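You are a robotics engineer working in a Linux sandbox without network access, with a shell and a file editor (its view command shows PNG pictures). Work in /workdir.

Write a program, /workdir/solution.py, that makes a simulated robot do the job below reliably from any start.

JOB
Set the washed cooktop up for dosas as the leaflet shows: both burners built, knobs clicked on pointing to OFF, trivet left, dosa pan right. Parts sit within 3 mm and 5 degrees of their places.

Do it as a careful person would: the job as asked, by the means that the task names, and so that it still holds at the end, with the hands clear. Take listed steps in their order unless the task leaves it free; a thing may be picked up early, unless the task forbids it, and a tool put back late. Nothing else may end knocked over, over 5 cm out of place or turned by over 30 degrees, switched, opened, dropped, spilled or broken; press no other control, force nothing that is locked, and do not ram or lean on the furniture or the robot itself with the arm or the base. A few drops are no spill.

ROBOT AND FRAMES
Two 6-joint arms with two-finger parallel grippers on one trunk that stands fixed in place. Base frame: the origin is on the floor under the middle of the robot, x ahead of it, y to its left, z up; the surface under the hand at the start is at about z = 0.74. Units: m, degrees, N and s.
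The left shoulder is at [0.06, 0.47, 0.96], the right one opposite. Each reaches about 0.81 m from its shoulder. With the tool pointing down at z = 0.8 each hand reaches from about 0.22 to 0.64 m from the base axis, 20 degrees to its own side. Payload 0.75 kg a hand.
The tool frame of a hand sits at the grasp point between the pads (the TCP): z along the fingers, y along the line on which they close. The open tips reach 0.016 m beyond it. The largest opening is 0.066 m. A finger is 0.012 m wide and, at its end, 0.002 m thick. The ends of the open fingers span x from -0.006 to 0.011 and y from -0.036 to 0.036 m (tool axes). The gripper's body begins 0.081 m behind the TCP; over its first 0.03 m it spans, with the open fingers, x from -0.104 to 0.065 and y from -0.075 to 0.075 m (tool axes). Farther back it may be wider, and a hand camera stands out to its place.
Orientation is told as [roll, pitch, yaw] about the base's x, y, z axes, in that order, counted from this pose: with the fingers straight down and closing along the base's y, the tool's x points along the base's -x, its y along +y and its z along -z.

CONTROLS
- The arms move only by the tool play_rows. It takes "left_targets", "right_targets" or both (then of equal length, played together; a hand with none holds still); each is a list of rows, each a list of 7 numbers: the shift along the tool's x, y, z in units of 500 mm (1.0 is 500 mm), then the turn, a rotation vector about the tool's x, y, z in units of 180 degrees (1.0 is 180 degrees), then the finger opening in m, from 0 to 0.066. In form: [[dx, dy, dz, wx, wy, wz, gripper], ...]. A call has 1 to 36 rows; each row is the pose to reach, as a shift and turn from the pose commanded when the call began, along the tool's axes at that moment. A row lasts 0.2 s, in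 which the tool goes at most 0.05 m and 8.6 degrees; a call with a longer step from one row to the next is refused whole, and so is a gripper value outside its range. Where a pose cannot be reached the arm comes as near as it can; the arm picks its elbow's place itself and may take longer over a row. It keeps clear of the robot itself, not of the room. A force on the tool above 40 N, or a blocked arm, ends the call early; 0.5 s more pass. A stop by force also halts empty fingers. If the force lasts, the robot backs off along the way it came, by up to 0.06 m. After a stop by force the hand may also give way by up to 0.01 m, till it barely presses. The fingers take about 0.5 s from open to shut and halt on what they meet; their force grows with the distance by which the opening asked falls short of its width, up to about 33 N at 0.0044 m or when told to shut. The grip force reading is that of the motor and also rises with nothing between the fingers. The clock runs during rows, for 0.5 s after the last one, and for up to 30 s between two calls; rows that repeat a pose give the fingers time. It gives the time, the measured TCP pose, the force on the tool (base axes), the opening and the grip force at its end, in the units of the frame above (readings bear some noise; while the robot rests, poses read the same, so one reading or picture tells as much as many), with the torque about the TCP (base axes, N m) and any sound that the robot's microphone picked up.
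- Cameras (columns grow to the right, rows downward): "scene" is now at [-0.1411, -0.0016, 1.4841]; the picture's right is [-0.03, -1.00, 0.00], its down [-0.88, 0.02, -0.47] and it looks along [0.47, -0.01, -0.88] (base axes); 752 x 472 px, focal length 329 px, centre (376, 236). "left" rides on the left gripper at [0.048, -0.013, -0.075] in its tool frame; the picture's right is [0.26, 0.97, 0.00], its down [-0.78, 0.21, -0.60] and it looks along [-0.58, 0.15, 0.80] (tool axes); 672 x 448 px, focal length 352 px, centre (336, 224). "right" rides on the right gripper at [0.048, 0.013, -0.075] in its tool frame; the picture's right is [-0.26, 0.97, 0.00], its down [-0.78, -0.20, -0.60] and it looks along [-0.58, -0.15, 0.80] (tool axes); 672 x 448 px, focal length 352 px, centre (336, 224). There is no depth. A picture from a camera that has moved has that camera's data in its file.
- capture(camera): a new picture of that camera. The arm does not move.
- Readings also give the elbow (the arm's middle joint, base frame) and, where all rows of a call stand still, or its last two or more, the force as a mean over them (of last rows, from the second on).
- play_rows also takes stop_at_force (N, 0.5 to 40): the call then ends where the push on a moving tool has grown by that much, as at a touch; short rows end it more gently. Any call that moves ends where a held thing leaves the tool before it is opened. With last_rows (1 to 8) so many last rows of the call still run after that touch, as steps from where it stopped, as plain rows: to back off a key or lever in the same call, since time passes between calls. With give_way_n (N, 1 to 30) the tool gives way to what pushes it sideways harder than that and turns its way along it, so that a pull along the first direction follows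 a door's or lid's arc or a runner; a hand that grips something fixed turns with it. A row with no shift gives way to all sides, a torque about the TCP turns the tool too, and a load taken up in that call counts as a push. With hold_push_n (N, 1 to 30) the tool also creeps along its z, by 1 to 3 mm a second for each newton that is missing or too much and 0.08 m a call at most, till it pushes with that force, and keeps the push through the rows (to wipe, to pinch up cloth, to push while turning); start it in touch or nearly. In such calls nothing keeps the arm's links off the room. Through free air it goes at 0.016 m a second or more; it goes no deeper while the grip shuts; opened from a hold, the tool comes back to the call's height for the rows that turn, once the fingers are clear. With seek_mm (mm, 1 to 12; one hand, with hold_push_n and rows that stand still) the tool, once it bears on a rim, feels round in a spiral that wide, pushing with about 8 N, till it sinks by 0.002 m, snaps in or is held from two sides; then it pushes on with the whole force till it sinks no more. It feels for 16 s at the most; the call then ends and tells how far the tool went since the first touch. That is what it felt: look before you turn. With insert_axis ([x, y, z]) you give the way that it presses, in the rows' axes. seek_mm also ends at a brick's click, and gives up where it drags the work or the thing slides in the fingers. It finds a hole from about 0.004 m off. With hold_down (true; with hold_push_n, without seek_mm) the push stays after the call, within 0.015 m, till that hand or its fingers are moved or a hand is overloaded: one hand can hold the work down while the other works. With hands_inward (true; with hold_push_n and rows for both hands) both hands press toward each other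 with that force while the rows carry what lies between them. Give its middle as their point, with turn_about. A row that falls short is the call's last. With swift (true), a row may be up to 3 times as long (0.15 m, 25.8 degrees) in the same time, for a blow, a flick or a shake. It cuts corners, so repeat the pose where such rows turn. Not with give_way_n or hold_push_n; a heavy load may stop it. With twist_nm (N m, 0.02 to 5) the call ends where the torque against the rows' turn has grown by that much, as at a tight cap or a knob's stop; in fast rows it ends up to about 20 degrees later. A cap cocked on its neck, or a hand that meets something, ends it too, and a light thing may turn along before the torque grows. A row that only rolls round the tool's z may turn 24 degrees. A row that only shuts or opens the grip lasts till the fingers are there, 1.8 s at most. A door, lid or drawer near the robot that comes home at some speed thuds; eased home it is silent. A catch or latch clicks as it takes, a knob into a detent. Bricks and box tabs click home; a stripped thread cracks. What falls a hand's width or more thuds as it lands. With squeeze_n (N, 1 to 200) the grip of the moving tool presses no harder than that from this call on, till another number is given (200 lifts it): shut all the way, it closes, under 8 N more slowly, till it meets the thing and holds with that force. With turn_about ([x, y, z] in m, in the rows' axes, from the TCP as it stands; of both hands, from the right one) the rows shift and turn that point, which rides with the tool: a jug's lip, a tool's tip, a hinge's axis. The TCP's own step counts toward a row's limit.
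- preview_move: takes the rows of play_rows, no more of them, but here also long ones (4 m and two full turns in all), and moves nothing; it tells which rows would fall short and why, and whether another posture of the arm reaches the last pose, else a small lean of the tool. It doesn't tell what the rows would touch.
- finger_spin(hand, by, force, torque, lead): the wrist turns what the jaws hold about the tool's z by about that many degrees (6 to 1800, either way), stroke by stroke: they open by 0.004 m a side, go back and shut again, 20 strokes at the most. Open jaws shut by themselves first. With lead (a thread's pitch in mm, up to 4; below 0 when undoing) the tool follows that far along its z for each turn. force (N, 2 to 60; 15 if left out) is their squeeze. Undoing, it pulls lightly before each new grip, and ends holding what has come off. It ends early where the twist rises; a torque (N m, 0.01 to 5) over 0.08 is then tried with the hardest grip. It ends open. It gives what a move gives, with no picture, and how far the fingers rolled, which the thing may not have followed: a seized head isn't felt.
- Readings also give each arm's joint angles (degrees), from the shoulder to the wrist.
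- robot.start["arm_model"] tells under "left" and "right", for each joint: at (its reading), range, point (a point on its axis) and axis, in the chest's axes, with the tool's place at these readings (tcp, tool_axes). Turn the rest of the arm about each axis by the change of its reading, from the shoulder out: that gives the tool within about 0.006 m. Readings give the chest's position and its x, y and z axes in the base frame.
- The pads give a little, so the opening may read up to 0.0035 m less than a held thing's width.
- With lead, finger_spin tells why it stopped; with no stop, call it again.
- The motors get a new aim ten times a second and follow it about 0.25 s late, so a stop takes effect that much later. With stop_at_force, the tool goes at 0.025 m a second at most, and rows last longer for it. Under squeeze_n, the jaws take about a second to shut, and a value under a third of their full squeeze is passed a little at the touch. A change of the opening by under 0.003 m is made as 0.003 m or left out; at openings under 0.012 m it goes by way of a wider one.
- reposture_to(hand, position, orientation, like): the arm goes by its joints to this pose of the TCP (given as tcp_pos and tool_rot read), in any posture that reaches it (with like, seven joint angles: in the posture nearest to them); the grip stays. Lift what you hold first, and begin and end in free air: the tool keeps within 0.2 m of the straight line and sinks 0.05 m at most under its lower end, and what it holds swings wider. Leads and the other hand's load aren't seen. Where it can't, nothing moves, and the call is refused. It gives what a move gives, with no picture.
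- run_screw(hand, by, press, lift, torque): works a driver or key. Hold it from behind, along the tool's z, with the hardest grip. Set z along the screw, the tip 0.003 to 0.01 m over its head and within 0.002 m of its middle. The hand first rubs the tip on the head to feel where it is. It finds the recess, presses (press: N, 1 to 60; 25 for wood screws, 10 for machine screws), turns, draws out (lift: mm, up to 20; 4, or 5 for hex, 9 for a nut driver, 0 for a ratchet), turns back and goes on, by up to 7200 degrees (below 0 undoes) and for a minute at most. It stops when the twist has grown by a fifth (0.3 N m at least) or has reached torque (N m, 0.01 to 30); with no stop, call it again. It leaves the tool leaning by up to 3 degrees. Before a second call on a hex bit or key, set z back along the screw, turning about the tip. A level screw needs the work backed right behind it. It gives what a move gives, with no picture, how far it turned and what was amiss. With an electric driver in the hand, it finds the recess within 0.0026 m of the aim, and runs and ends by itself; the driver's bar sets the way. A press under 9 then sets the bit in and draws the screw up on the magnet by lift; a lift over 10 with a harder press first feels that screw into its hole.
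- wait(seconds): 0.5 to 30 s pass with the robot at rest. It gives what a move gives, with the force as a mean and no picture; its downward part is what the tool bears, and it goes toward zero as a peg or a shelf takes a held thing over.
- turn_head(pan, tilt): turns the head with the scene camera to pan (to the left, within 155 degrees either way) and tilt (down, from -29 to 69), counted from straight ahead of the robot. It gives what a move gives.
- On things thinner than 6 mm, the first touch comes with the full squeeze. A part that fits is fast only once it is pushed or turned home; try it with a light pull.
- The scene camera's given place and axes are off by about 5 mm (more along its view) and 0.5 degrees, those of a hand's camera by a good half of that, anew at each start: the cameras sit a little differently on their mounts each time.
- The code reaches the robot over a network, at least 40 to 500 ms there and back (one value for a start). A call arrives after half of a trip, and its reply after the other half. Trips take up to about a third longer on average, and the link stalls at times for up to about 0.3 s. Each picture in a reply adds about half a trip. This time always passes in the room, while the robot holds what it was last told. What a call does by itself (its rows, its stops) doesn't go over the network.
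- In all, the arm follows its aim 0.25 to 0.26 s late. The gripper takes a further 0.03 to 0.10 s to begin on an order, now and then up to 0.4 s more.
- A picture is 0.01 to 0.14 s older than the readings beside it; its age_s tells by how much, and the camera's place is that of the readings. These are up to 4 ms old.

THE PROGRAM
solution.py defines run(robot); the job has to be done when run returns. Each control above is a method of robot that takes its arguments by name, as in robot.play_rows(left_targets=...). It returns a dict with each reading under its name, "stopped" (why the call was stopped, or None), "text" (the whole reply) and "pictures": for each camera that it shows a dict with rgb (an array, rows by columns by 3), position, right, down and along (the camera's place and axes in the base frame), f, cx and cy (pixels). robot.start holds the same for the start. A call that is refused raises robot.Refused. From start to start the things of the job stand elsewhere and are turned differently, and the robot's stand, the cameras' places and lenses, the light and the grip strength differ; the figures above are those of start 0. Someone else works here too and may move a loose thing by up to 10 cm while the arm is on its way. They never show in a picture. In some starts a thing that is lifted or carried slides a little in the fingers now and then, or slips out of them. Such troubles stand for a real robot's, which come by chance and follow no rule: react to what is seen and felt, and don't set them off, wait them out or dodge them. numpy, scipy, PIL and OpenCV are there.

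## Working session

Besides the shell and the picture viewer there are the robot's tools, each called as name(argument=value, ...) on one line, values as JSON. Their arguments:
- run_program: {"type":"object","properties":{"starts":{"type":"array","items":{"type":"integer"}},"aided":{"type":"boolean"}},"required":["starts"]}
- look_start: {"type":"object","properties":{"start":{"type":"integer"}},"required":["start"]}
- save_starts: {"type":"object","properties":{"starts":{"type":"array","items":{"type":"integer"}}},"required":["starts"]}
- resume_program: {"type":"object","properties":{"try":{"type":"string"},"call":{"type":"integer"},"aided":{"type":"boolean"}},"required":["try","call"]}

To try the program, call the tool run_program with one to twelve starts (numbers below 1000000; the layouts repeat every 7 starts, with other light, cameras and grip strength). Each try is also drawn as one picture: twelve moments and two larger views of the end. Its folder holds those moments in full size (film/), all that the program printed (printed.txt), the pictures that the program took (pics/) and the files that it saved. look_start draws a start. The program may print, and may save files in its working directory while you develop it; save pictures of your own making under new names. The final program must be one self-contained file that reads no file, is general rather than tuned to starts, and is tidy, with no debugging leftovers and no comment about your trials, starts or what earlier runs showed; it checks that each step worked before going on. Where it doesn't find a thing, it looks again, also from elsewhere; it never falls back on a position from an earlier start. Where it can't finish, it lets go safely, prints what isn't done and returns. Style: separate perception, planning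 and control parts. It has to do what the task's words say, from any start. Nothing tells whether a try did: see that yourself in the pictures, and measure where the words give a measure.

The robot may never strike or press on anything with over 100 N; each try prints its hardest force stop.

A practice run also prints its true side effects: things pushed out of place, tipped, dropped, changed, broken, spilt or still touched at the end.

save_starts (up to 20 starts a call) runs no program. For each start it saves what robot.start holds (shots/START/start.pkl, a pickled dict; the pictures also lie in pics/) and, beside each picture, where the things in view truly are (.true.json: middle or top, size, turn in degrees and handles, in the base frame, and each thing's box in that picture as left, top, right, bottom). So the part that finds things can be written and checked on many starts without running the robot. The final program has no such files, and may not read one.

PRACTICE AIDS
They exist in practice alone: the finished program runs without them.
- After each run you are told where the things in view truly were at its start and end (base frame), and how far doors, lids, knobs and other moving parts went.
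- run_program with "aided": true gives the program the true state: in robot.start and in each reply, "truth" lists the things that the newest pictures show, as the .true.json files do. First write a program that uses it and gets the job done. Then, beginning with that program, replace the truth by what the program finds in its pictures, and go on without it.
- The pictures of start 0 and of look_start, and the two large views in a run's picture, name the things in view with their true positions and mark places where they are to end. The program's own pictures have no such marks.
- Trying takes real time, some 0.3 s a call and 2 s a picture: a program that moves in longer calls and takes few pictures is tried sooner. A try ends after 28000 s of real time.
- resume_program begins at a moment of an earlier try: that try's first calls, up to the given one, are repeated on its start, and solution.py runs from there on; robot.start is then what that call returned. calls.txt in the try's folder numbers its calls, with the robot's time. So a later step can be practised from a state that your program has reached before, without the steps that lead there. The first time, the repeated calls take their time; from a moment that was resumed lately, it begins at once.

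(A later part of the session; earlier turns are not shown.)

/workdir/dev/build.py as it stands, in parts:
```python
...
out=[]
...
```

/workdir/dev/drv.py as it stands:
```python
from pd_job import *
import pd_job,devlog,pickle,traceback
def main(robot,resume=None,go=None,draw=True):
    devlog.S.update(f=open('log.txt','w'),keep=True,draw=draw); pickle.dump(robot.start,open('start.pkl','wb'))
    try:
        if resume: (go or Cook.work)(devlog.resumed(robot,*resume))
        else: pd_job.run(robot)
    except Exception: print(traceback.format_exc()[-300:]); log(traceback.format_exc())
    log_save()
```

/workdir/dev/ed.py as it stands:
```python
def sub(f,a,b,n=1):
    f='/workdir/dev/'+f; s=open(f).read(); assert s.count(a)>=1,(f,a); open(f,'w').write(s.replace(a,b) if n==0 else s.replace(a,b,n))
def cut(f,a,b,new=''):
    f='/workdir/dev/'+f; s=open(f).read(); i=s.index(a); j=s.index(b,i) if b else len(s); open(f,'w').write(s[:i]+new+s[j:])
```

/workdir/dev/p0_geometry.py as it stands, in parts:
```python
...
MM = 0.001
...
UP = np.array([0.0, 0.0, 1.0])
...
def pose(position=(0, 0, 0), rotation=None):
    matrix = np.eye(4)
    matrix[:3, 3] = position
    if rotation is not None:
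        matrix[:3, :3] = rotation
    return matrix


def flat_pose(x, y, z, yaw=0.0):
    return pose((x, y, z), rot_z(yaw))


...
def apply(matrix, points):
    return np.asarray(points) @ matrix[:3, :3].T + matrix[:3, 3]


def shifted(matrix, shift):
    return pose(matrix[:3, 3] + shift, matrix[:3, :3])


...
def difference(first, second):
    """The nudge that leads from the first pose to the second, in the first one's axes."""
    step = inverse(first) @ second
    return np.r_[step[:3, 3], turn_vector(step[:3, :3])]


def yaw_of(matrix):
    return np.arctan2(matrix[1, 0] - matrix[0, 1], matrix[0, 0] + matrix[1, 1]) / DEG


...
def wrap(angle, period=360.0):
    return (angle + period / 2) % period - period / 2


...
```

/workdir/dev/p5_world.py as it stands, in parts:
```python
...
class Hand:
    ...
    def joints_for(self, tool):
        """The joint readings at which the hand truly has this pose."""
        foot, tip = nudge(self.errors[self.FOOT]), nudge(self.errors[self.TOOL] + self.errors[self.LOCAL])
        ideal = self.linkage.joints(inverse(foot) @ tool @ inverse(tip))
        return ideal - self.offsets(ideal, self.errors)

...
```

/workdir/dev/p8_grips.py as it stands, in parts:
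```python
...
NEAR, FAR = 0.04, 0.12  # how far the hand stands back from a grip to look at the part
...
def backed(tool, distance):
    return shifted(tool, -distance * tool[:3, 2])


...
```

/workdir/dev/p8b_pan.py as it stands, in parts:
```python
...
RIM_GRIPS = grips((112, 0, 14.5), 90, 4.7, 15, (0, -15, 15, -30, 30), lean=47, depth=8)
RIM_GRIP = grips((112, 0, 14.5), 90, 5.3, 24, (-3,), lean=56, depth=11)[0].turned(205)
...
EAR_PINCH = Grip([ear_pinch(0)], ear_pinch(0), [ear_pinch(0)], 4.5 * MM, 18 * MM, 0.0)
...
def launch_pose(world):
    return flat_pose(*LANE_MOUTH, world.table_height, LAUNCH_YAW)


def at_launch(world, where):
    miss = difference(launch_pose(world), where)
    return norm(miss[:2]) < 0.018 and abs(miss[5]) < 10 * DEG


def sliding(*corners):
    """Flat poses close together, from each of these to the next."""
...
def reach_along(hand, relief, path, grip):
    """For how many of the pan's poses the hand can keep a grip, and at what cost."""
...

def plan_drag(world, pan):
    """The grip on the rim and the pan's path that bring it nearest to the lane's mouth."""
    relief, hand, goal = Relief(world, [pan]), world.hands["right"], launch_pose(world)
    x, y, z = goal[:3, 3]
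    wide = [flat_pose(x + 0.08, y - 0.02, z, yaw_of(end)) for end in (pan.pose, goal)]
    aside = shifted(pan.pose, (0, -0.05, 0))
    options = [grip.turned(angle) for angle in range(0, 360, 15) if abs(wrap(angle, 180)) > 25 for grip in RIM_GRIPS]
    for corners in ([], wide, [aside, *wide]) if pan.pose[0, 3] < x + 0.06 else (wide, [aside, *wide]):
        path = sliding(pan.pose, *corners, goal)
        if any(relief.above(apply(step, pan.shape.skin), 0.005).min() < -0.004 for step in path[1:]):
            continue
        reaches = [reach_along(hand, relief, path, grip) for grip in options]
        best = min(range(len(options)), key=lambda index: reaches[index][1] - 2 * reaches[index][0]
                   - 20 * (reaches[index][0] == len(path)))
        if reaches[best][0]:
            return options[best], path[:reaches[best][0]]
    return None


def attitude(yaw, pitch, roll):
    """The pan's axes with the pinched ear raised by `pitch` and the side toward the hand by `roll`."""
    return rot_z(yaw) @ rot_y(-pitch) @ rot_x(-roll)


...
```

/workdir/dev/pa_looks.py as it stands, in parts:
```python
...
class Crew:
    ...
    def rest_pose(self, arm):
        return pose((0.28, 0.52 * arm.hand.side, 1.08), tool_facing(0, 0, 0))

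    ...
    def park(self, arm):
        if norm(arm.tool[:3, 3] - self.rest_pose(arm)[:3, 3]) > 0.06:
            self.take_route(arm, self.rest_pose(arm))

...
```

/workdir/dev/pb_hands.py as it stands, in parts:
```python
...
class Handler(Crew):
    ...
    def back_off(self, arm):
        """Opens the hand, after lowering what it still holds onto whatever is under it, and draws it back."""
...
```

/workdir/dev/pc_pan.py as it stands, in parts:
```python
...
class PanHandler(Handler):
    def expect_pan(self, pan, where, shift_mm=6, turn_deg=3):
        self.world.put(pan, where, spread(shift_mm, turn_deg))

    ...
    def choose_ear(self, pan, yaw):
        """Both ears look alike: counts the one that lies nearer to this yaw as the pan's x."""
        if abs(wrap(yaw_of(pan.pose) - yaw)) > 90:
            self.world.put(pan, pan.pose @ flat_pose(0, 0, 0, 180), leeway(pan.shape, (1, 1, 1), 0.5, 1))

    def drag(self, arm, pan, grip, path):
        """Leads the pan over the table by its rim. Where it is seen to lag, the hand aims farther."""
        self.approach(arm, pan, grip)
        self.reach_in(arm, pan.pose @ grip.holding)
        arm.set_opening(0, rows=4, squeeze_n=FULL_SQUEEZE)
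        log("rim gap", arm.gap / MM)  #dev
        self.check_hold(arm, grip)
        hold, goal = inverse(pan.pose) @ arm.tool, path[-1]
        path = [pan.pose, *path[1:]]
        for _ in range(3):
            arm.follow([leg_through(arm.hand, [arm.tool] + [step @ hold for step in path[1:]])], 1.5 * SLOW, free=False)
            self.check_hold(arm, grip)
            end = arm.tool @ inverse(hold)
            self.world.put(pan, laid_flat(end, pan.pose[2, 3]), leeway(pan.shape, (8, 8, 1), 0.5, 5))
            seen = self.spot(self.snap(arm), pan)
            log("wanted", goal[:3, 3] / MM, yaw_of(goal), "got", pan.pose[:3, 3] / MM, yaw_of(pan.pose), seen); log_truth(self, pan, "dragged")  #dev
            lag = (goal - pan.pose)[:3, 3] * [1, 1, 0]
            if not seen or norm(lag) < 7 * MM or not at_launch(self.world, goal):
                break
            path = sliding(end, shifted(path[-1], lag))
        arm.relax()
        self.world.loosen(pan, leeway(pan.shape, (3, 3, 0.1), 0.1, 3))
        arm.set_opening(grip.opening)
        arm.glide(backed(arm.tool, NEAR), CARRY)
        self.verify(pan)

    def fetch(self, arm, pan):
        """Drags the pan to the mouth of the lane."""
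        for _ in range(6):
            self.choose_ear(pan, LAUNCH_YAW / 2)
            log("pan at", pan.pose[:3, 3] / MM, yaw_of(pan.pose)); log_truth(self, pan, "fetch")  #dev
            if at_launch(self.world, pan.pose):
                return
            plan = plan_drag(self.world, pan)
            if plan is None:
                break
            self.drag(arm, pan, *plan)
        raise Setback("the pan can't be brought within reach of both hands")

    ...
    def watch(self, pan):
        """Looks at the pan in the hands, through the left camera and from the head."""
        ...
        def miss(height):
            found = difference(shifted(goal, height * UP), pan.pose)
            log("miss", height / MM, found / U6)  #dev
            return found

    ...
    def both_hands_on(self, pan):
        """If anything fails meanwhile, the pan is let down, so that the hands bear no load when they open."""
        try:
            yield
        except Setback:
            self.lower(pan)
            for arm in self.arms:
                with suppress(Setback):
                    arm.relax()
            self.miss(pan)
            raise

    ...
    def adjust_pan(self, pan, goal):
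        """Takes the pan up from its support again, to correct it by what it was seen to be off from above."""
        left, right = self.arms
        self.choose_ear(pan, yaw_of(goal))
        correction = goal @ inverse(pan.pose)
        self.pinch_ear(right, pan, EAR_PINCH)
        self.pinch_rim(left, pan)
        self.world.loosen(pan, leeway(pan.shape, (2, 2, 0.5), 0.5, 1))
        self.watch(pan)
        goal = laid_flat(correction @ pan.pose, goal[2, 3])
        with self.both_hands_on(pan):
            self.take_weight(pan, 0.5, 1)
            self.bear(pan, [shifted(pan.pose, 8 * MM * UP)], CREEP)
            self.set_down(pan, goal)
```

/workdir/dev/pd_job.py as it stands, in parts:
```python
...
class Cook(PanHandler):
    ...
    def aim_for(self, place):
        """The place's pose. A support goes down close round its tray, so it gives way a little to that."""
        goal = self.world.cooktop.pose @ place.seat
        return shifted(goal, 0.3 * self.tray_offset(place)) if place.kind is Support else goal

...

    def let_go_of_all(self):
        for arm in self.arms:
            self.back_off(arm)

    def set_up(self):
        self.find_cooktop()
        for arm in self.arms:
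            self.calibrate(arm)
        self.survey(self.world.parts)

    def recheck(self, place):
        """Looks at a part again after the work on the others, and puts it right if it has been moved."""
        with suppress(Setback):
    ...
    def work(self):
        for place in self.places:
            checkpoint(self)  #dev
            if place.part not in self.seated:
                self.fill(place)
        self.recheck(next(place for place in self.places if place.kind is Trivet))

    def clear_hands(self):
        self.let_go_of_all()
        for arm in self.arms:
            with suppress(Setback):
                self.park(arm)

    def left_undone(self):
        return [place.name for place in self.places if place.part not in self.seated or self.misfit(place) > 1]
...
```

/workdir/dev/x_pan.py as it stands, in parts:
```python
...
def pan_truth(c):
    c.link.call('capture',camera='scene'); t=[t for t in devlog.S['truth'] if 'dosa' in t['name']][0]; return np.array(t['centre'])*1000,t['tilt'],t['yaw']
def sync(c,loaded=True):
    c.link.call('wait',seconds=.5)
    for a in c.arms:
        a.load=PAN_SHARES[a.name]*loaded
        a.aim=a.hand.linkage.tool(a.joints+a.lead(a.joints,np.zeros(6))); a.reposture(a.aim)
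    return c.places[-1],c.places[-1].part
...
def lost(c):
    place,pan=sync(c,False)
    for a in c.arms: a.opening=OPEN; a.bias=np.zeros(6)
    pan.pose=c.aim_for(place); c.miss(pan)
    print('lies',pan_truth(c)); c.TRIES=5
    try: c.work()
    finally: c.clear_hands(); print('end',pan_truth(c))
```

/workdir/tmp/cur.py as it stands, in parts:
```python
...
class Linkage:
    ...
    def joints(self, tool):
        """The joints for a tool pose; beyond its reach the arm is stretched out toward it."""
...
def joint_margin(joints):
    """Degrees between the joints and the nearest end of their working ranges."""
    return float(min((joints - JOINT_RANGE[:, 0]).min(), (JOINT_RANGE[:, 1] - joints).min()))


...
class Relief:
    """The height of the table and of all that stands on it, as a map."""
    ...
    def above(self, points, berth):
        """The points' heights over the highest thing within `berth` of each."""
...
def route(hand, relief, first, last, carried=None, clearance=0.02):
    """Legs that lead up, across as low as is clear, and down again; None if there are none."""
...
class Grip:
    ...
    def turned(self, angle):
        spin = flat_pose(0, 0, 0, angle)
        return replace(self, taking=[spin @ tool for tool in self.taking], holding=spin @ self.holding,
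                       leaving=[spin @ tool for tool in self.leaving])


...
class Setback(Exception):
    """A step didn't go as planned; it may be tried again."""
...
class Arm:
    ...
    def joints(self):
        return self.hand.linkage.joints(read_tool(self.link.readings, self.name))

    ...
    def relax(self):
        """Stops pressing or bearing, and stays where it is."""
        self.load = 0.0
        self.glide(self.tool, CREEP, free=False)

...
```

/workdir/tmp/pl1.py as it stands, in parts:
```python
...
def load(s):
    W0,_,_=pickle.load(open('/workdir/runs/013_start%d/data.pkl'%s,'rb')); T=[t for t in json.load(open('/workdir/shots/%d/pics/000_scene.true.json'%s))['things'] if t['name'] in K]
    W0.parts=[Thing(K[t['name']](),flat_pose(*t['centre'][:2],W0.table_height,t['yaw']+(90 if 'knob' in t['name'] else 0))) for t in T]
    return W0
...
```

```bash
cd /workdir; cat dev/p9_arm.py; grep -v "settle\|sighting\|short" runs/114_start225/log.txt | cut -c1-220 | head -50
```

```text
from p8b_pan import *  #dev

# ======================================================================================
# Control 1: moving the soft arms.
# ======================================================================================

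JOINT_STIFFNESS = np.array([0.75, 4.6, 4.0, 0.6, 1.1, 0.18])  # N m a degree
LOAD_FRICTION = np.array([0, 0.44, 0.44, 0, 0, 0])  # of what a load adds to the torque
STILL = np.array([0.07, 0.1, 0.12, 0.06, 0.06, 0.15])  # degrees; a joint that has less to go is left at rest
STRETCHED = 68  # degrees at the elbow
FAST, CARRY, SLOW, CREEP = 0.035, 0.026, 0.010, 0.004  # m a row


class Setback(Exception):
    """A step didn't go as planned; it may be tried again."""


class Impasse(Exception):
    """The job can't go on."""


class Link:
    """The robot's controls, with the newest readings and the sounds that were heard."""

    def __init__(self, robot):
        self.robot, self.readings, self.sounds = robot, robot.start, ""

    def call(self, control, **arguments):
        try:
            reply = getattr(self.robot, control)(**arguments)
        except self.robot.Refused as refusal:
            log("REFUSED", control, refusal)  #dev
            raise Setback(str(refusal)) from refusal
        log_call(control, arguments, reply)  #dev
        self.sounds += str(reply.get("heard", ""))
        if "left_tcp_pos" in reply:
            self.readings = reply
        return reply

    def capture(self, camera):
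        return Picture(self.call("capture", camera=camera)["pictures"][camera])


class Arm:
    """Leads each joint's aim ahead of where it is to be, by its sag and its friction."""

    def __init__(self, link, hand):
        self.link, self.hand, self.name = link, hand, hand.name
        self.aim = read_tool(link.readings, self.name)
        self.opening = self.former_opening = self.first_gap = OPEN
        self.load = 0.0
        self.bias, self.extra_friction, self.last_ways = np.zeros((3, 6))

    @property
    def joints(self):
        return self.hand.linkage.joints(read_tool(self.link.readings, self.name))

    @property
    def tool(self):
        return self.hand.tool(self.joints)

    @property
    def gap(self):
        return self.link.readings[self.name + "_finger_gap"]

    def reposture(self, tool):
        angles = Rotation.from_matrix(tool[:3, :3] @ FINGERS_DOWN).as_euler("xyz", degrees=True)
        like = np.insert(self.hand.linkage.joints(tool), 2, 0)
        try:
            reply = self.link.call("reposture_to", hand=self.name, position=tool[:3, 3].tolist(),
                                   orientation=angles.tolist(), like=like.tolist())
            self.aim = read_tool(reply, self.name) if reply["stopped"] else tool
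        except Setback:
            self.aim = read_tool(self.link.readings, self.name)

    def halt(self):
        """After a stop the robot aims at a pose that it doesn't tell; this makes it aim where the arm is."""
        self.load = max(self.load, 0.0)
        self.reposture(self.hand.linkage.tool(self.joints + self.lead(self.joints, np.zeros(6))))

    def row(self, aim):
        return [*(difference(self.aim, aim) / np.repeat([0.5, np.pi], 3)).tolist(), self.opening]

    def yielding(self, joints, force):
        """How far the joints give under a force at the TCP."""
        return self.hand.linkage.jacobian(joints).T @ force / DEG / JOINT_STIFFNESS

    def lead(self, joints, ways):
        """How far the aim has to be ahead of joints that move these ways (1, -1, or 0 at rest). In a stretched arm
        the friction of shoulder or elbow would read as a large force, unless the other leans the same way."""
        if joints[ELBOW] < STRETCHED and self.load > 3:
            ways = np.where(ways == 0, 0.5 * np.r_[0, ways[ELBOW], ways[SHOULDER], 0, 0, 0], ways)
        give = self.yielding(joints, self.load * UP) if self.load else np.zeros(6)
        friction = joint_friction(joints) + self.extra_friction + (self.load > 0) * LOAD_FRICTION * np.abs(give)
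        return ways * friction - gravity_sag(joints) + self.bias + give

    def aims_along(self, path):
        """The aims that take the joints along a path. At the end they let up, so that the joints don't creep on."""
        ways, aims = np.zeros(6), []
        for index, joints in enumerate(path):
            ahead = path[index:] - joints
            moves = np.abs(ahead) > STILL
            ways = np.where(moves.any(0), np.sign(ahead[moves.argmax(0), range(6)]), ways)
            if index == 0:
                aims.append(joints + self.lead(joints, 0.6 * ways))
            aims.append(joints + self.lead(joints, ways))
        self.last_ways = ways
        aims += [aims[-1], aims[-1], path[-1] + self.lead(path[-1], 0 * ways)]
        return [self.hand.linkage.tool(aim) for aim in aims]

    def learn(self, wanted):
        """Takes what a free move fell short by, or a resting joint drifted by, into the next one."""
        short = wanted - self.joints
        short -= (self.last_ways == 0) * np.clip(short, -STILL, STILL)
        log("  short", wanted - self.joints, self.last_ways.astype(int), "bias", self.bias, "fr", self.extra_friction)  #dev
        self.bias = np.clip(self.bias + short - 0.8 * np.clip(short, -0.5, 0.5) * np.abs(self.last_ways), -2, 2)
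        self.extra_friction = np.clip(self.extra_friction + 0.1 * np.clip(short, -0.5, 0.5) * self.last_ways, -0.2, 0.4)

    def follow(self, legs, pace, **options):
        follow({self: legs}, pace, **options)

    def glide(self, target, pace, **options):
        self.follow([straight(self.hand, self.tool, target)], pace, **options)

    def settle(self, target, point=(0, 0, 0), tolerance=1.0 * MM, height_tolerance=4 * MM, tries=5):
        """Corrects until a point of the tool is at its place, by the nimble wrist alone where that will do."""
        allowed = np.array([tolerance, tolerance, height_tolerance, 1.5 * DEG, 1.5 * DEG, 0.7 * DEG])

        def miss(joints):
            tool = self.hand.tool(joints)
            return np.r_[apply(tool, point) - apply(target, point),
                         turn_vector(tool[:3, :3] @ target[:3, :3].T)] / allowed

        stuck = 0
        for _ in range(tries):
            joints = self.joints
            log("  settle", miss(joints) * allowed / U6)  #dev
            if norm(miss(joints)[:2]) < 1 and np.abs(miss(joints)).max() < 1:
                return
            goal = improved(joints, miss, [3, 4, 5])
            if np.abs(miss(goal)).max() < 0.75:
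                self.follow([np.array([joints, goal])], CREEP)
            else:
                self.glide(target, CREEP)
            stuck += norm((miss(self.joints) * allowed)[:3]) > max(4 * MM, 0.75 * norm((miss(joints) * allowed)[:3]))
            if stuck == 3:
                raise Setback("the hand is blocked")
        log("  settle gave up", miss(self.joints) * allowed / U6)  #dev

    def relax(self):
        """Stops pressing or bearing, and stays where it is."""
        self.load = 0.0
        self.glide(self.tool, CREEP, free=False)

    def set_opening(self, opening, rows=3, **options):
        self.former_opening, self.opening = self.opening or self.former_opening, float(np.clip(opening, 0, OPEN))
        play({self: [self.aim] * rows}, **options)
        self.first_gap = self.gap


def play(moves, **options):
    """Plays rows that take each arm through its aims, in calls of the allowed length. Tells why they stopped, if so."""
    steps, previous = [], [arm.aim for arm in moves]
    for aims in zip(*moves.values()):
        strides = [difference(first, last) for first, last in zip(previous, aims)]
        count = 1 + int(max(max(norm(stride[:3]) / 0.048, norm(stride[3:]) / (8.3 * DEG)) for stride in strides))
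        steps += [[first @ nudge(stride * (index + 1) / count) for first, stride in zip(previous, strides)]
                  for index in range(count)]
        previous = aims
    link = next(iter(moves)).link
    for first in range(0, len(steps), 36):
        chunks = dict(zip(moves, zip(*steps[first:first + 36])))
        rows = {arm.name + "_targets": [arm.row(aim) for aim in chunk] for arm, chunk in chunks.items()}
        reply = link.call("play_rows", **rows, **options)
        for arm, chunk in chunks.items():
            arm.aim = chunk[-1]
            if reply["stopped"] or "hold_push_n" in options:
                arm.halt()
        if reply["stopped"]:
            return reply["stopped"]
    return None


def paced(arms, legs, pace):
    """The joints of legs that these arms go together, one set a row, starting and ending gently."""
    lengths = []
    for arm, leg in zip(arms, legs):
        tools = [arm.hand.linkage.tool(joints) for joints in leg]
        steps = [difference(first, last) for first, last in zip(tools, tools[1:])]
        lengths.append([max(norm(step[:3]), 0.27 * norm(step[3:]), 1e-9) for step in steps])
    rows = np.r_[0, np.cumsum(np.max(lengths, axis=0))] / pace
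    count = int(np.ceil(rows[-1] + min(rows[-1], 2)))
    speeds = np.minimum(np.minimum(np.arange(count) + 1, count - np.arange(count)), 3)
    marks = np.cumsum(speeds) / speeds.sum() * rows[-1]
    return [np.array([np.interp(marks, rows, column) for column in leg.T]).T for leg in legs]


def follow(routes, pace, free=True, **options):
    """Moves each arm along its legs of joints. The move is `free` if nothing holds the hands back."""
    if any(leg is None for legs in routes.values() for leg in legs):
        raise Setback("a pose is out of reach")
    stages = [paced(routes, legs, pace) for legs in zip(*routes.values()) if np.ptp(legs, axis=1).max() > 0.01]
    paths = {arm: np.vstack([arm.joints] + [stage[index] for stage in stages]) for index, arm in enumerate(routes)}
    if stopped := play({arm: arm.aims_along(path) for arm, path in paths.items()}, **options):
        raise Setback(stopped)
    for arm, path in paths.items() if free else ():
        arm.learn(path[-1])
[452 1066s] MISSING dosa pan [ 581.27 -187.55  867.51]
[453 1066s] CHECKPOINT 453
[453 1066s] CHECKPOINT 453
[453 1066s] CHECKPOINT 453
[453 1066s] CHECKPOINT 453
[453 1066s] CHECKPOINT 453
[453 1066s] CHECKPOINT 453
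[453 1066s] CHECKPOINT 453
[453 1066s] CHECKPOINT 453
[453 1066s] CHECKPOINT 453
[453 1066s] CHECKPOINT 453
[453 1066s] CHECKPOINT 453
[453 1066s] CHECKPOINT 453
[456 1079s]   fit right cooktop  OK sup 0.543 len 53 sur 0.25 [-0.1   0.12  0.04  0.02  0.01  0.03] sd [0.28 0.31 0.43 0.1  0.1  0.09]
[456 1079s]   fit right burner crown  BAD sup 0.0292 len 272 sur 0.0479 [ 0.01 -0.01  0.    0.   -0.   -0.  ] sd [0.3  0.33 0.38 0.11 0.12 0.12]
[456 1079s]   fit right dosa pan  OK sup 0.803 len 252 sur 0.356 [ 0.02  0.04  0.11  0.14 -0.01  0.02] sd [0.15 0.2  0.18 0.3  0.19 0.12]
[456 1079s] found Pan [ 567.82 -121.47  867.64] 93.7 0.135 1.58 False
[458 1082s]   fit right cooktop  OK sup 0.769 len 196 sur 1.15 [ 0.9   0.1   0.12  0.04 -0.09 -0.02] sd [0.1  0.19 0.25 0.08 0.08 0.04]
[458 1082s]   fit right dosa pan  OK sup 0.835 len 307 sur 0.825 [ 0.28 -0.05  0.08 -0.05  0.12  0.02] sd [0.09 0.06 0.16 0.13 0.13 0.04]
[458 1082s] MISFIT right dosa pan [-65.85  15.55   0.14] lean 0.119 yaw -21.1
[458 1082s] TRUTH left Pan [ 571. -119.  879.] z [866. 892.] yaw -86 tilt 0 | est-true [-3.27 -2.25  1.76] dyaw -0.297 lean 0.139
[458 1082s] SETBACK there is no clear way
[460 1084s]   fit right cooktop  OK sup 0.711 len 202 sur 1.35 [-0.33  0.09 -0.15  0.03  0.06  0.01] sd [0.1  0.18 0.22 0.07 0.08 0.04]
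[460 1084s]   fit right dosa pan  OK sup 0.843 len 311 sur 0.329 [-0.23 -0.15 -0.15 -0.04 -0.04  0.03] sd [0.1  0.06 0.17 0.15 0.16 0.05]
[460 1084s] MISFIT right dosa pan [-66.1   15.49   0.  ] lean 0.163 yaw -21.1
[460 1084s] TRUTH left Pan [ 571. -119.  879.] z [866. 892.] yaw -86 tilt 0 | est-true [-3.42 -2.04  1.62] dyaw -0.271 lean 0.196
[460 1084s] SETBACK there is no clear way
[462 1086s]   fit right cooktop  OK sup 0.749 len 206 sur 1.59 [-0.39 -0.18 -0.08 -0.01  0.07  0.01] sd [0.09 0.17 0.21 0.07 0.07 0.03]
[462 1086s]   fit right dosa pan  OK sup 0.825 len 313 sur 0.865 [ 0.12 -0.15  0.08  0.01 -0.03 -0.01] sd [0.09 0.06 0.15 0.11 0.12 0.04]
[462 1086s] MISFIT right dosa pan [-66.1   15.5    0.08] lean 0.186 yaw -21.1
[462 1086s] TRUTH left Pan [ 571. -119.  879.] z [866. 892.] yaw -86 tilt 0 | est-true [-3.43 -2.03  1.68] dyaw -0.278 lean 0.197
[462 1086s] SETBACK there is no clear way
[464 1088s]   fit right cooktop  OK sup 0.754 len 199 sur 0.578 [-0.14 -0.04 -0.03  0.01  0.03  0.  ] sd [0.09 0.17 0.2  0.07 0.07 0.03]
[464 1088s]   fit right dosa pan  OK sup 0.847 len 307 sur 0.392 [ 0.03 -0.    0.06  0.03 -0.01 -0.01] sd [0.08 0.06 0.14 0.1  0.1  0.04]
[464 1088s] MISFIT right dosa pan [-66.11  15.52   0.12] lean 0.202 yaw -21.1
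[464 1088s] TRUTH left Pan [ 571. -119.  879.] z [866. 892.] yaw -86 tilt 0 | est-true [-3.43 -2.02  1.71] dyaw -0.282 lean 0.199
[464 1088s] SETBACK there is no clear way
[466 1090s]   fit right cooktop  OK sup 0.749 len 201 sur 0.481 [ 0.06  0.05 -0.02  0.03  0.01 -0.01] sd [0.09 0.16 0.19 0.07 0.07 0.03]
[466 1090s]   fit right dosa pan  OK sup 0.838 len 310 sur 0.494 [-0.06  0.08  0.02  0.02 -0.01  0.  ] sd [0.08 0.06 0.13 0.09 0.09 0.04]
[466 1090s] MISFIT right dosa pan [-66.13  15.54   0.14] lean 0.219 yaw -21.1
[466 1090s] TRUTH left Pan [ 571. -119.  879.] z [866. 892.] yaw -86 tilt 0 | est-true [-3.43 -1.99  1.73] dyaw -0.28 lean 0.209
[466 1090s] SETBACK there is no clear way
[468 1096s] Traceback (most recent call last):
  File "/workdir/dev/drv.py", line 6, in main
    if resume: (go or Cook.work)(devlog.resumed(robot,*resume))
               ~~~~~~~~~~~~~~~~~^^^^^^^^^^^^^^^^^^^^^^^^^^^^^^^
  File "/workdir/dev/x_pan.py", line 42, in lost
    try: c.work()
         ~~~~~~^^
  File "/workdir/dev/pd_job.py", line 208, in work
```

```bash
cd /workdir/dev; python3 - <<'E'
from ed import *
sub('pd_job.py','''    def let_go_of_all(self):
        for arm in self.arms:
            self.back_off(arm)

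''','')
sub('pd_job.py','''    def clear_hands(self):
        self.let_go_of_all()
        for arm in self.arms:
            with suppress(Setback):
                self.park(arm)

''','')
s=open('pb_hands.py').read().rstrip('\n')+'''

    def let_go_of_all(self):
        for arm in self.arms:
            self.back_off(arm)

    def clear_hands(self):
        self.let_go_of_all()
        for arm in self.arms:
            with suppress(Setback):
                self.park(arm)
'''
open('pb_hands.py','w').write(s)
sub('pc_pan.py','''        """If anything fails meanwhile, the pan is let down, so that the hands bear no load when they open."""''',
'''        """If anything fails meanwhile, the pan is let down, so that the hands bear no load when they open.
        They leave round where it was last known to be, and it is then looked for anew."""''')
sub('pc_pan.py','''                    arm.relax()
            self.miss(pan)
            raise
''','''                    arm.relax()
            self.clear_hands()
            self.miss(pan)
            raise
''')
E
cat >> x_pan.py <<'E'
def release2(c):
    place,pan=sync(c); left,right=c.arms; goal=c.aim_for(place)
    c.expect_pan(pan,shifted(goal,.010*UP),2,1); c.watch(pan); print('held',pan_truth(c),left.joints.round())
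    try:
        with c.both_hands_on(pan): raise Setback('test')
    except Setback: pass
    print('clear',pan_truth(c)); c.TRIES=6
    try: c.work()
    finally: c.clear_hands(); print('end',pan_truth(c))
E
cd ..; cat runs/113_start225/solution.py; cat runs/113_start225/printed.txt | head; grep -n "^4[23][0-9]" runs/113_start225/calls.txt | head -3
cat > solution.py <<'E'
import sys; sys.path.insert(0,'/workdir/dev')
from x_pan import *
def run(robot): main(robot,('111_start225',449),release2,draw=False)
E
```

```text
import sys; sys.path.insert(0,'/workdir/dev')
from x_pan import *
def run(robot): main(robot,('111_start225',449),release(True),draw=False)
held (array([ 586., -183.,  892.]), 3, -66.0) [ 60.  70.  16. -33.  56. -54.]
let down (array([ 586., -181.,  879.]), 0, -67.0)
left off (array([ 586., -180.,  879.]), 0, -67.0)
right off (array([ 586., -180.,  879.]), 0, -67.0)
420:420 1040.8 s play_rows
421:421 1045.0 s play_rows
422:422 1045.0 s capture
```

resume_program(try="109_start225", call=430, aided=true)

```text
start 225: the program ran to its end; ended at 1189 s after 67 calls; force stops 1, the hardest at 40 N; side effects: none; picture: runs/115_start225/film.png
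truly, at the start (base frame, m): burner cup middle [0.344, 0.085, 0.776], turned -83.0 degrees; washed drip tray middle [0.288, 0.223, 0.747], turned -90.0 degrees; brass burner crown middle [0.353, -0.101, 0.748], turned -107.0 degrees; washed pan support middle [0.608, 0.325, 0.755], turned -50.0 degrees; burner cup middle [0.347, -0.003, 0.776], turned -85.0 degrees; washed drip tray middle [0.308, -0.495, 0.747], turned -98.0 degrees; brass burner crown middle [0.241, -0.068, 0.748], turned -107.0 degrees; washed pan support middle [0.329, 0.466, 0.755], turned -42.0 degrees; washed trivet middle [0.339, -0.311, 0.745], turned -91.0 degrees; washed dosa pan middle [0.62, -0.458, 0.753], turned -3.0 degrees; cooktop knob middle [0.235, 0.076, 0.756], turned -50.0 degrees; cooktop knob middle [0.351, -0.191, 0.756], turned -138.0 degrees
truly, at the end (base frame, m): burner cup middle [0.586, 0.085, 0.8], turned -114.0 degrees; washed drip tray middle [0.585, 0.084, 0.83], turned -68.0 degrees; washed pan support middle [0.585, -0.187, 0.85], turned -45.0 degrees; washed drip tray middle [0.586, -0.186, 0.83], turned 60.0 degrees; brass burner crown middle [0.586, 0.084, 0.838], turned 11.0 degrees; washed pan support middle [0.586, 0.084, 0.85], turned 135.0 degrees; washed trivet middle [0.585, 0.086, 0.866], turned -90.0 degrees; washed dosa pan middle [0.584, -0.185, 0.879], turned -65.0 degrees; cooktop knob middle [0.419, 0.085, 0.853], turned -90.0 degrees; cooktop knob middle [0.419, -0.185, 0.853], turned -89.0 degrees
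held (array([ 586., -183.,  892.]), 3, -66.0) [ 60.  70.  16. -33.  56. -54.]
clear (array([ 585., -180.,  879.]), 0, -66.0)
end (array([ 584., -185.,  879.]), 0, -65.0)
```

```bash
cd /workdir; cp versions/v7.py solution.py; grep -v "settle\|sighting\|short\|CHECKPOINT\|  fit" runs/115_start225/log.txt | cut -c1-200 | head -60; grep -n "STOP\|stop" runs/115_start225/log.txt | head; sed -n 1,60p dev/devlog.py | grep -n "def resumed" ; grep -A22 "def resumed" dev/devlog.py
```

```text
[452 1057s] TRUTH by hands Pan [ 585. -183.  892.] z [870. 914.] yaw -66 tilt 3 | est-true [-3.71 -4.55 -1.49] dyaw 0.805 lean 0.0921
[453 1057s] TRUTH by left Pan [ 585. -183.  892.] z [870. 914.] yaw -66 tilt 3 | est-true [-3.48 -3.59  0.64] dyaw -0.258 lean 2.46
[454 1057s] TRUTH by scene Pan [ 586. -183.  892.] z [870. 914.] yaw -66 tilt 3 | est-true [-4.37 -3.05  0.76] dyaw -0.191 lean 2.51
[455 1057s] lower 8.92
[456 1059s] STOP play_rows stopped in row 7 (left hand): the force on the tool passed its limit at 40 N (the readings are from after the stop); the commanded pose is now the measured one
[466 1086s] MISSING dosa pan [ 581.48 -185.5   879.77]
[469 1092s] found Pan [ 580.87 -182.5   867.53] 114 0.164 2.04 False
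[471 1095s] MISFIT right dosa pan [-4.4   2.09  0.19] lean 0.299 yaw -1.36
[471 1095s] TRUTH left Pan [ 585. -180.  879.] z [866. 892.] yaw -66 tilt 0 | est-true [-3.72 -2.54  1.68] dyaw -0.544 lean 0.266
[476 1108s] at ear [-0.64 -2.64 -0.64  0.49 -0.13  0.29]
[477 1110s] ear gap 4.1
[480 1119s] TRUTH join Pan [ 585. -180.  879.] z [866. 892.] yaw -66 tilt 0 | est-true [-4.25 -2.78  0.94] dyaw -0.172 lean 0.502
[483 1127s] at rim [ 1.78 -1.55 -0.35  0.36  0.26  0.09]
[484 1128s] rim gap 6.5
[484 1128s] TRUTH by hands Pan [ 585. -181.  879.] z [866. 892.] yaw -66 tilt 0 | est-true [-4.25 -1.78  0.94] dyaw -0.172 lean 0.502
[485 1128s] TRUTH by left Pan [ 585. -181.  879.] z [866. 892.] yaw -66 tilt 0 | est-true [-3.47 -2.6   0.71] dyaw -0.23 lean 0.252
[486 1128s] TRUTH by scene Pan [ 585. -181.  879.] z [866. 892.] yaw -66 tilt 0 | est-true [-3.48 -2.19  0.7 ] dyaw -0.207 lean 0.271
[488 1132s] TRUTH weight Pan [ 586. -181.  879.] z [865. 893.] yaw -66 tilt 0 | est-true [-4.35 -2.21  1.12] dyaw -0.171 lean 0.455
[489 1134s]   borne left 5.4 [-0.84 -0.38 -0.82] [0.89 0.87 0.26] [4.9, -6.3, -8.7] [ 57.  54.  51. -40.  28. -43.] [-0.06 -0.06  0.04 -0.03 -0.   -0.04]
[489 1134s]   borne right 4.1 [0.73 0.61 3.12] [-0.6  -0.04 -0.49] [-0.9, -0.6, -3.1] [  1.  44.  98. 130.  62. -62.] [-0.    0.04 -0.23 -0.    0.04  0.03]
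[489 1134s] TRUTH by hands Pan [ 585. -181.  888.] z [870. 906.] yaw -66 tilt 1 | est-true [-3.63 -2.06  1.14] dyaw 0.295 lean 1.42
[490 1134s] TRUTH by left Pan [ 585. -181.  888.] z [870. 906.] yaw -66 tilt 1 | est-true [-3.61 -2.46  1.39] dyaw 0.338 lean 1.43
[491 1134s] TRUTH by scene Pan [ 585. -181.  888.] z [870. 906.] yaw -66 tilt 1 | est-true [-3.6  -2.18  1.39] dyaw 0.287 lean 1.45
[492 1137s]   borne left 5.8 [ 1.44  2.65 -5.62] [-1.53 -0.81 -0.03] [4.5, -7.3, -10.0] [ 57.  55.  51. -40.  27. -41.] [-0.02 -0.14  0.04 -0.04 -0.06 -0.05]
[492 1137s]   borne right 4.4 [ 0.2   2.58 -0.71] [-0.19  0.16 -0.57] [2.9, 0.1, -6.1] [  1.  44.  97. 128.  62. -60.] [-0.06 -0.02 -0.18 -0.05  0.01  0.33]
[492 1137s] TRUTH by hands Pan [ 585. -183.  882.] z [864. 899.] yaw -65 tilt 1 | est-true [-4.53 -2.42  0.94] dyaw -0.0762 lean 1.14
[493 1137s] TRUTH by left Pan [ 585. -183.  882.] z [864. 899.] yaw -65 tilt 1 | est-true [-3.99 -2.42  1.21] dyaw -0.0916 lean 1.09
[494 1137s] TRUTH by scene Pan [ 585. -183.  882.] z [864. 899.] yaw -65 tilt 1 | est-true [-4.02 -2.36  1.18] dyaw -0.101 lean 1.08
[494 1137s] miss 6 [-1.53  2.42 -3.31 -0.13 -1.07 -0.26]
[495 1140s]   borne left 6.5 [1.27 0.18 1.12] [-0.93 -0.69  0.02] [5.0, -8.1, -7.8] [ 57.  55.  50. -39.  28. -43.] [-0.01 -0.14  0.05  0.02 -0.02 -0.09]
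[495 1140s]   borne right 4.1 [-0.07 -0.66 -1.55] [-0.03  0.06  0.32] [0.8, -1.5, -8.0] [  0.  45.  97. 128.  63. -59.] [-0.04 -0.07 -0.18 -0.03 -0.03  0.28]
[495 1140s] TRUTH by hands Pan [ 584. -186.  884.] z [870. 899.] yaw -65 tilt 0 | est-true [-3.69 -2.28  2.47] dyaw -0.214 lean 0.615
[496 1140s] TRUTH by left Pan [ 584. -186.  884.] z [870. 899.] yaw -65 tilt 0 | est-true [-4.19 -2.06  1.52] dyaw -0.27 lean 0.401
[497 1140s] TRUTH by scene Pan [ 584. -186.  885.] z [870. 899.] yaw -65 tilt 0 | est-true [-4.18 -1.93  0.55] dyaw -0.27 lean 0.392
[497 1140s] miss 6 [-0.02  0.26 -0.94 -0.17  0.35 -0.43]
[498 1143s]   borne left 5.8 [0.69 0.94 0.63] [0.29 0.17 0.36] [-4.7, 8.5, -10.2] [ 58.  56.  50. -41.  28. -41.] [-0.01 -0.14  0.05  0.02 -0.02 -0.09]
[498 1143s]   borne right 4.1 [0.67 0.07 3.37] [-0.26  0.04 -0.41] [-4.0, 1.9, -2.7] [  0.  46.  97. 127.  63. -60.] [-0.04 -0.07 -0.18 -0.03 -0.03  0.28]
[498 1143s] TRUTH by hands Pan [ 584. -185.  880.] z [864. 896.] yaw -65 tilt 1 | est-true [-3.73 -2.52  0.88] dyaw 0.0497 lean 0.695
[499 1143s] TRUTH by left Pan [ 584. -185.  880.] z [864. 896.] yaw -65 tilt 1 | est-true [-3.59 -2.4   0.92] dyaw 0.0222 lean 0.821
[500 1143s] TRUTH by scene Pan [ 584. -185.  880.] z [864. 896.] yaw -65 tilt 1 | est-true [-3.61 -2.54  0.93] dyaw 0.0225 lean 0.855
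[500 1143s] miss 0 [ 0.06  1.14  0.45  0.68 -0.51 -0.13]
[500 1143s] miss 0 [ 0.06  1.14  0.45  0.68 -0.51 -0.13]
[502 1146s] TRUTH weight Pan [ 584. -185.  879.] z [865. 894.] yaw -65 tilt 0 | est-true [-4.28 -2.46  0.86] dyaw 0.00926 lean 0.305
[503 1146s] TRUTH rest Pan [ 584. -185.  879.] z [865. 894.] yaw -65 tilt 0 | est-true [-4.28 -2.46  0.86] dyaw 0.00926 lean 0.305
[509 1169s] MISFIT right dosa pan [-0.32 -1.06  0.23] lean 0.517 yaw 0.0238
[509 1169s] TRUTH left Pan [ 584. -185.  879.] z [866. 892.] yaw -65 tilt 0 | est-true [-3.94 -2.35  1.48] dyaw -0.148 lean 0.523
[514 1183s] MISFIT left trivet [-0.05  0.11 -0.01] lean 0.381 yaw -0.0493
[514 1183s] TRUTH left Trivet [585.  86. 866.] z [861. 870.] yaw -90 tilt 0 | est-true [-2.88 -2.98  1.79] dyaw -0.226 lean 0.39
8:[456 1059s] STOP play_rows stopped in row 7 (left hand): the force on the tool passed its limit at 40 N (the readings are from after the stop); the commanded pose is now the measured one
49:def resumed(robot,run,n):
def resumed(robot,run,n):
    import glob
    S['n'],crew=pickle.load(open(glob.glob('/workdir/runs/'+run+'*')[0]+'/state_%03d.pkl'%n,'rb')); crew.link.robot=robot; return crew

def log_misfit(c,place):
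    from p0_geometry import inverse,yaw_of,lean_of,wrap
    m=inverse(c.world.cooktop.pose@place.seat)@place.part.pose; p=place.kind.period
    log('MISFIT',place.name,m[:3,3]*1000,'lean',lean_of(m),'yaw',wrap(yaw_of(m),p) if p else 0); log_truth(c,place.part,'left')

def why():
    import sys; return sys.exc_info()[1]
```

```bash
cd /workdir/dev; cat > ../tmp/reach_pan.py <<'E'
import sys,pickle; sys.path.insert(0,'/workdir/dev')
from drv import *
n,c=pickle.load(open('/workdir/runs/111_start225/state_449.pkl','rb'))
w=c.world; place=c.places[-1]; pan=place.part; goal=c.aim_for(place); L,R=c.arms
for dx,dy,dyaw in [(0,0,0),(-14,66,-21),(0,66,0),(0,0,-21),(0,0,-10),(0,0,21),(0,-40,0),(30,0,0),(-30,0,0),(0,30,0),(0,0,45),(0,0,-45),(0,0,80)]:
    pan.pose=flat_pose(goal[0,3]+dx*MM,goal[1,3]+dy*MM,goal[2,3],-65+dyaw); rel=Relief(w); out=[]
    for arm,grip in((R,EAR_PINCH),(L,RIM_GRIP)):
        for back in (FAR,NEAR,0):
            t=backed(pan.pose@grip.holding,back); j=arm.hand.joints_for(t)
            out.append('%5.1f%s'%(joint_margin(j),'r' if route(arm.hand,rel,c.rest_pose(arm),t) is not None else '-'))
        out.append(str(j.round()))
    print(dx,dy,dyaw,*out)
E
python3 ../tmp/reach_pan.py; grep -n "def stance_cost" -A22 p8_grips.py; grep -n "def room" -A8 p8_grips.py; grep -n "class Pan" -A32 p4_shapes.py
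```

```text
0 0 0  30.8r  25.9r  22.8r [  1.  45.  96. 126.  62. -59.]  13.2r  13.0r  11.9r [ 58.  56.  49. -42.  27. -39.]
-14 66 -21 -16.2- -17.9- -18.3- [ 19.  36. 119. 173.  63. -86.] -10.1-  -8.8-   0.5r [  43.   41.   78.   69.   13. -167.]
0 66 0  27.4r  21.8r  20.3r [  9.  46.  95. 135.  57. -62.]   7.3r   5.2r   5.0r [ 54.  44.  74. -63.  17. -19.]
0 0 -21   0.6r  -4.7-  -6.2- [  8.  36. 119. 161.  64. -81.]   0.9r   2.7r   6.0r [  47.   53.   55.   29.   18. -123.]
0 0 -10  22.3r  15.1r  12.9r [  3.  40. 109. 142.  62. -71.]  -1.4r   1.0r   4.7r [ 53.  53.  56. -20.  17. -68.]
0 0 21  13.2r   9.4r   6.4r [ -0.  62.  60. 100.  69. -32.]  15.3r -10.4- -10.4- [ 66.  75.  12. -46.  61. -29.]
0 -40 0  29.7r  25.4r  22.5r [ -5.  45.  96. 121.  64. -57.]  17.8r  12.3r -10.3- [ 60.  75.  12. -28.  44. -56.]
30 0 0  28.0r  22.6r  19.0r [  1.  49.  87. 124.  59. -55.]  11.9r  13.5r   6.4r [ 55.  62.  38. -32.  30. -51.]
-30 0 0  33.2r  28.9r  26.1r [  1.  42. 104. 128.  64. -63.]  15.1r  13.5r  14.4r [ 60.  52.  57. -50.  26. -29.]
0 30 0  31.3r  26.0r  22.6r [  4.  45.  96. 130.  60. -61.]  10.4r   9.0r   9.8r [ 56.  50.  62. -50.  22. -31.]
0 0 45 -16.0- -16.2- -16.2- [ 3. 84. 11. 88. 86. -5.] -10.4- -10.4- -10.4- [ 70.  76.  12. -54.  83. -10.]
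0 0 -45  17.9r   6.5r   3.0r [  28.   33.  130. -152.   72.  -97.]  -2.4r   6.0r -10.4- [  37.   75.   12.   46.   56. -149.]
0 0 80 -14.9- -15.2- -15.3- [ 12.  83.  11.  86. 112.  -5.] -10.4- -10.4- -10.4- [ 69.  76.  12. -53. 111.   9.]
155:def stance_cost(hand, relief, tools, opening):
156-    """How awkward it is to come to the first of these tool poses and to leave from the last; infinite if impossible."""
157-    cost = posture_cost(hand.joints_for(tools[0]))
158-    if np.isfinite(cost):
159-        cost = (cost + posture_cost(hand.joints_for(shifted(tools[-1], 0.04 * UP)))) / 2
160-    if not np.isfinite(cost):
161-        return np.inf
162-    tools = [backed(tools[0], NEAR), backed(tools[0], NEAR / 2), *tools[:-2:3], *tools[-2:]]
163-    leg = leg_through(hand, tools)
164-    if leg is None or min(map(joint_margin, leg)) < 0:
165-        return np.inf
166-    least = min(room(relief, tool, opening) for tool in tools)
167-    return cost + (0.01 / least) ** 2 if least else np.inf
168-
169-
170-@dataclass
171-class Move:
172-    hand: Hand
173-    grip: Grip
174-    goal: np.ndarray
175-    cost: float
176-
177-
140:def room(relief, tool, opening):
141-    """How near the gripper comes to anything, but for its fingertips to what lies under them."""
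142-    body, fingers = apply(tool, BODY), apply(tool, finger_points(opening))
143-    for berth in (0.0175, 0.0125, 0.0075, 0.005, 0.0025):
144-        if relief.above(body, berth).min() > berth and relief.above(fingers, berth).min() > -0.008:
145-            return berth
146-    return 0.0
147-
148-
202:class Pan(Part):
203-    """Its ears lie along x."""
204-    name, period, perch = "dosa pan", 180, 0.0323
205-    HALF_EAR = np.array([(121.3, -32, 19.7), (134.2, -26.5, 20.5), (149.3, -20.8, 21.4), (161.3, -14.9, 22.1),
206-                         (169.2, -9.9, 22.7), (173.6, -3.8, 23)]) * MM
207-    EAR = np.vstack([HALF_EAR, HALF_EAR[::-1] * [1, -1, 1]])
208-    RIM = Outline.join([circle(0.1237, 0.0206, 1, step=2 * MM, arc=(18 + half, 162 + half)) for half in (0, 180)])
209-    FOOT, WALL_SLOPE = circle(0.102, 0, 1, step=2 * MM), 0.87
210-    EARS = Outline.join([chain(ear, 1, trim=0) for ear in (EAR, EAR * [-1, -1, 1])])
211-    hulls = [drum((100, 0), (125.5, 20.5), (123.5, 24), count=73)] + [
212-        np.vstack([ear + 3 * MM * UP, ear - 1.5 * MM * UP]) for ear in (EAR, EAR * [-1, 1, 1])]
213-
214-    def outline(self, eye):
215-        body = silhouette(self.RIM, 0.1 * MM, 0.8 * MM, eye, 1)
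216-        if eye[2] < -0.05:
217-            body = Outline.join([body[self.faces(body, eye)],
218-                                 self.FOOT[~self.faces(self.FOOT, eye)]])
219-        return Outline.join([body, silhouette(self.EARS, 0.8 * MM, 1.5 * MM, eye, 1)])
220-
221-    def faces(self, edge, eye):
222-        """Where along an edge the outside of the wall faces the eye."""
223-        normals = unit(edge.points * [1, 1, 0]) * self.WALL_SLOPE - UP
224-        return ((eye - edge.points) * normals).sum(1) > 0
```

```bash
cd /workdir/dev; cp p8b_pan.py ../tmp/p8b_v7b.py; cp pc_pan.py ../tmp/pc_v7b.py; python3 - <<'E'
from ed import *
cut('p8b_pan.py','def plan_drag(world, pan):','def attitude(','''def plan_drag(world, pan, path):
    """The grip on the rim that leads the pan farthest along a path, and that part of the path."""
    relief, hand = Relief(world, [pan]), world.hands["right"]
    options = [grip.turned(angle) for angle in range(0, 360, 15) if abs(wrap(angle, 180)) > 25 for grip in RIM_GRIPS]
    reaches = [reach_along(hand, relief, path, grip) for grip in options]
    best = min(range(len(options)), key=lambda index: reaches[index][1] - 2 * reaches[index][0]
               - 20 * (reaches[index][0] == len(path)))
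    return (options[best], path[:reaches[best][0]]) if reaches[best][0] else None


def plan_fetch(world, pan):
    """The drag that brings the pan nearest to the lane's mouth."""
    relief, goal = Relief(world, [pan]), launch_pose(world)
    x, y, z = goal[:3, 3]
    wide = [flat_pose(x + 0.08, y - 0.02, z, yaw_of(end)) for end in (pan.pose, goal)]
    aside = shifted(pan.pose, (0, -0.05, 0))
    for corners in ([], wide, [aside, *wide]) if pan.pose[0, 3] < x + 0.06 else (wide, [aside, *wide]):
        path = sliding(pan.pose, *corners, goal)
        clear = all(relief.above(apply(step, pan.shape.skin), 0.005).min() >= -0.004 for step in path[1:])
        if clear and (plan := plan_drag(world, pan, path)):
            return plan
    return None


''')
sub('pc_pan.py','plan = plan_drag(self.world, pan)','plan = plan_fetch(self.world, pan)')
sub('pc_pan.py','"""Leads the pan over the table by its rim.','"""Slides the pan along a path by its rim.')
sub('pc_pan.py','''to correct it by what it was seen to be off from above."""
        left, right = self.arms
        self.choose_ear(pan, yaw_of(goal))
''','''to correct it by what it was seen to be off from above.
        Where it lies too far off for both hands to reach it, it is slid nearer instead."""
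        left, right = self.arms
        self.choose_ear(pan, yaw_of(goal))
        if not close_to(goal, pan.pose) and (plan := plan_drag(self.world, pan, sliding(pan.pose, goal))):
            return self.drag(right, pan, *plan)
''')
sub('p8b_pan.py','''def at_launch(world, where):
    miss = difference(launch_pose(world), where)
    return''','''def close_to(goal, where):
    miss = difference(goal, where)
    return''')
sub('pc_pan.py','not at_launch(self.world, goal)','not close_to(launch_pose(self.world), goal)')
sub('pc_pan.py','if at_launch(self.world, pan.pose):','if close_to(launch_pose(self.world), pan.pose):')
E
grep -n "at_launch\|plan_drag\|plan_fetch\|close_to" *.py | grep -v solution_dev; sed -n '/^def plan_drag/,/^def attitude/p' p8b_pan.py
cd ..; sed -i 's/c.TRIES=5/c.TRIES=7/' dev/x_pan.py; cat > solution.py <<'E'
import sys; sys.path.insert(0,'/workdir/dev')
from x_pan import *
def run(robot): main(robot,('111_start225',449),lost,draw=False)
E
```

```text
p8b_pan.py:35:def close_to(goal, where):
p8b_pan.py:66:def plan_drag(world, pan, path):
p8b_pan.py:76:def plan_fetch(world, pan):
p8b_pan.py:85:        if clear and (plan := plan_drag(world, pan, path)):
pc_pan.py:73:            if not seen or norm(lag) < 7 * MM or not close_to(launch_pose(self.world), goal):
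pc_pan.py:87:            if close_to(launch_pose(self.world), pan.pose):
pc_pan.py:89:            plan = plan_fetch(self.world, pan)
pc_pan.py:319:        if not close_to(goal, pan.pose) and (plan := plan_drag(self.world, pan, sliding(pan.pose, goal))):
def plan_drag(world, pan, path):
    """The grip on the rim that leads the pan farthest along a path, and that part of the path."""
    relief, hand = Relief(world, [pan]), world.hands["right"]
    options = [grip.turned(angle) for angle in range(0, 360, 15) if abs(wrap(angle, 180)) > 25 for grip in RIM_GRIPS]
    reaches = [reach_along(hand, relief, path, grip) for grip in options]
    best = min(range(len(options)), key=lambda index: reaches[index][1] - 2 * reaches[index][0]
               - 20 * (reaches[index][0] == len(path)))
    return (options[best], path[:reaches[best][0]]) if reaches[best][0] else None


def plan_fetch(world, pan):
    """The drag that brings the pan nearest to the lane's mouth."""
    relief, goal = Relief(world, [pan]), launch_pose(world)
    x, y, z = goal[:3, 3]
    wide = [flat_pose(x + 0.08, y - 0.02, z, yaw_of(end)) for end in (pan.pose, goal)]
    aside = shifted(pan.pose, (0, -0.05, 0))
    for corners in ([], wide, [aside, *wide]) if pan.pose[0, 3] < x + 0.06 else (wide, [aside, *wide]):
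        path = sliding(pan.pose, *corners, goal)
        clear = all(relief.above(apply(step, pan.shape.skin), 0.005).min() >= -0.004 for step in path[1:])
        if clear and (plan := plan_drag(world, pan, path)):
            return plan
    return None


def attitude(yaw, pitch, roll):
```

resume_program(try="109_start225", call=434, aided=true)

```text
start 225: the program ran to its end; ended at 1237 s after 85 calls; force stops 0; side effects: none; picture: runs/116_start225/film.png
truly, at the start (base frame, m): burner cup middle [0.344, 0.085, 0.776], turned -83.0 degrees; washed drip tray middle [0.288, 0.223, 0.747], turned -90.0 degrees; brass burner crown middle [0.353, -0.101, 0.748], turned -107.0 degrees; washed pan support middle [0.608, 0.325, 0.755], turned -50.0 degrees; burner cup middle [0.347, -0.003, 0.776], turned -85.0 degrees; washed drip tray middle [0.308, -0.495, 0.747], turned -98.0 degrees; brass burner crown middle [0.241, -0.068, 0.748], turned -107.0 degrees; washed pan support middle [0.329, 0.466, 0.755], turned -42.0 degrees; washed trivet middle [0.339, -0.311, 0.745], turned -91.0 degrees; washed dosa pan middle [0.62, -0.458, 0.753], turned -3.0 degrees; cooktop knob middle [0.235, 0.076, 0.756], turned -50.0 degrees; cooktop knob middle [0.351, -0.191, 0.756], turned -138.0 degrees
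truly, at the end (base frame, m): burner cup middle [0.586, 0.085, 0.8], turned -114.0 degrees; washed drip tray middle [0.585, 0.084, 0.83], turned -68.0 degrees; washed pan support middle [0.585, -0.187, 0.85], turned -45.0 degrees; washed drip tray middle [0.586, -0.186, 0.83], turned 60.0 degrees; brass burner crown middle [0.586, 0.084, 0.838], turned 11.0 degrees; washed pan support middle [0.586, 0.084, 0.85], turned 135.0 degrees; washed trivet middle [0.585, 0.086, 0.866], turned -90.0 degrees; washed dosa pan middle [0.585, -0.186, 0.879], turned -65.0 degrees; cooktop knob middle [0.419, 0.085, 0.853], turned -90.0 degrees; cooktop knob middle [0.419, -0.185, 0.853], turned -89.0 degrees
lies (array([ 584., -186.,  879.]), 0, -65.0)
end (array([ 585., -186.,  879.]), 0, -65.0)
```

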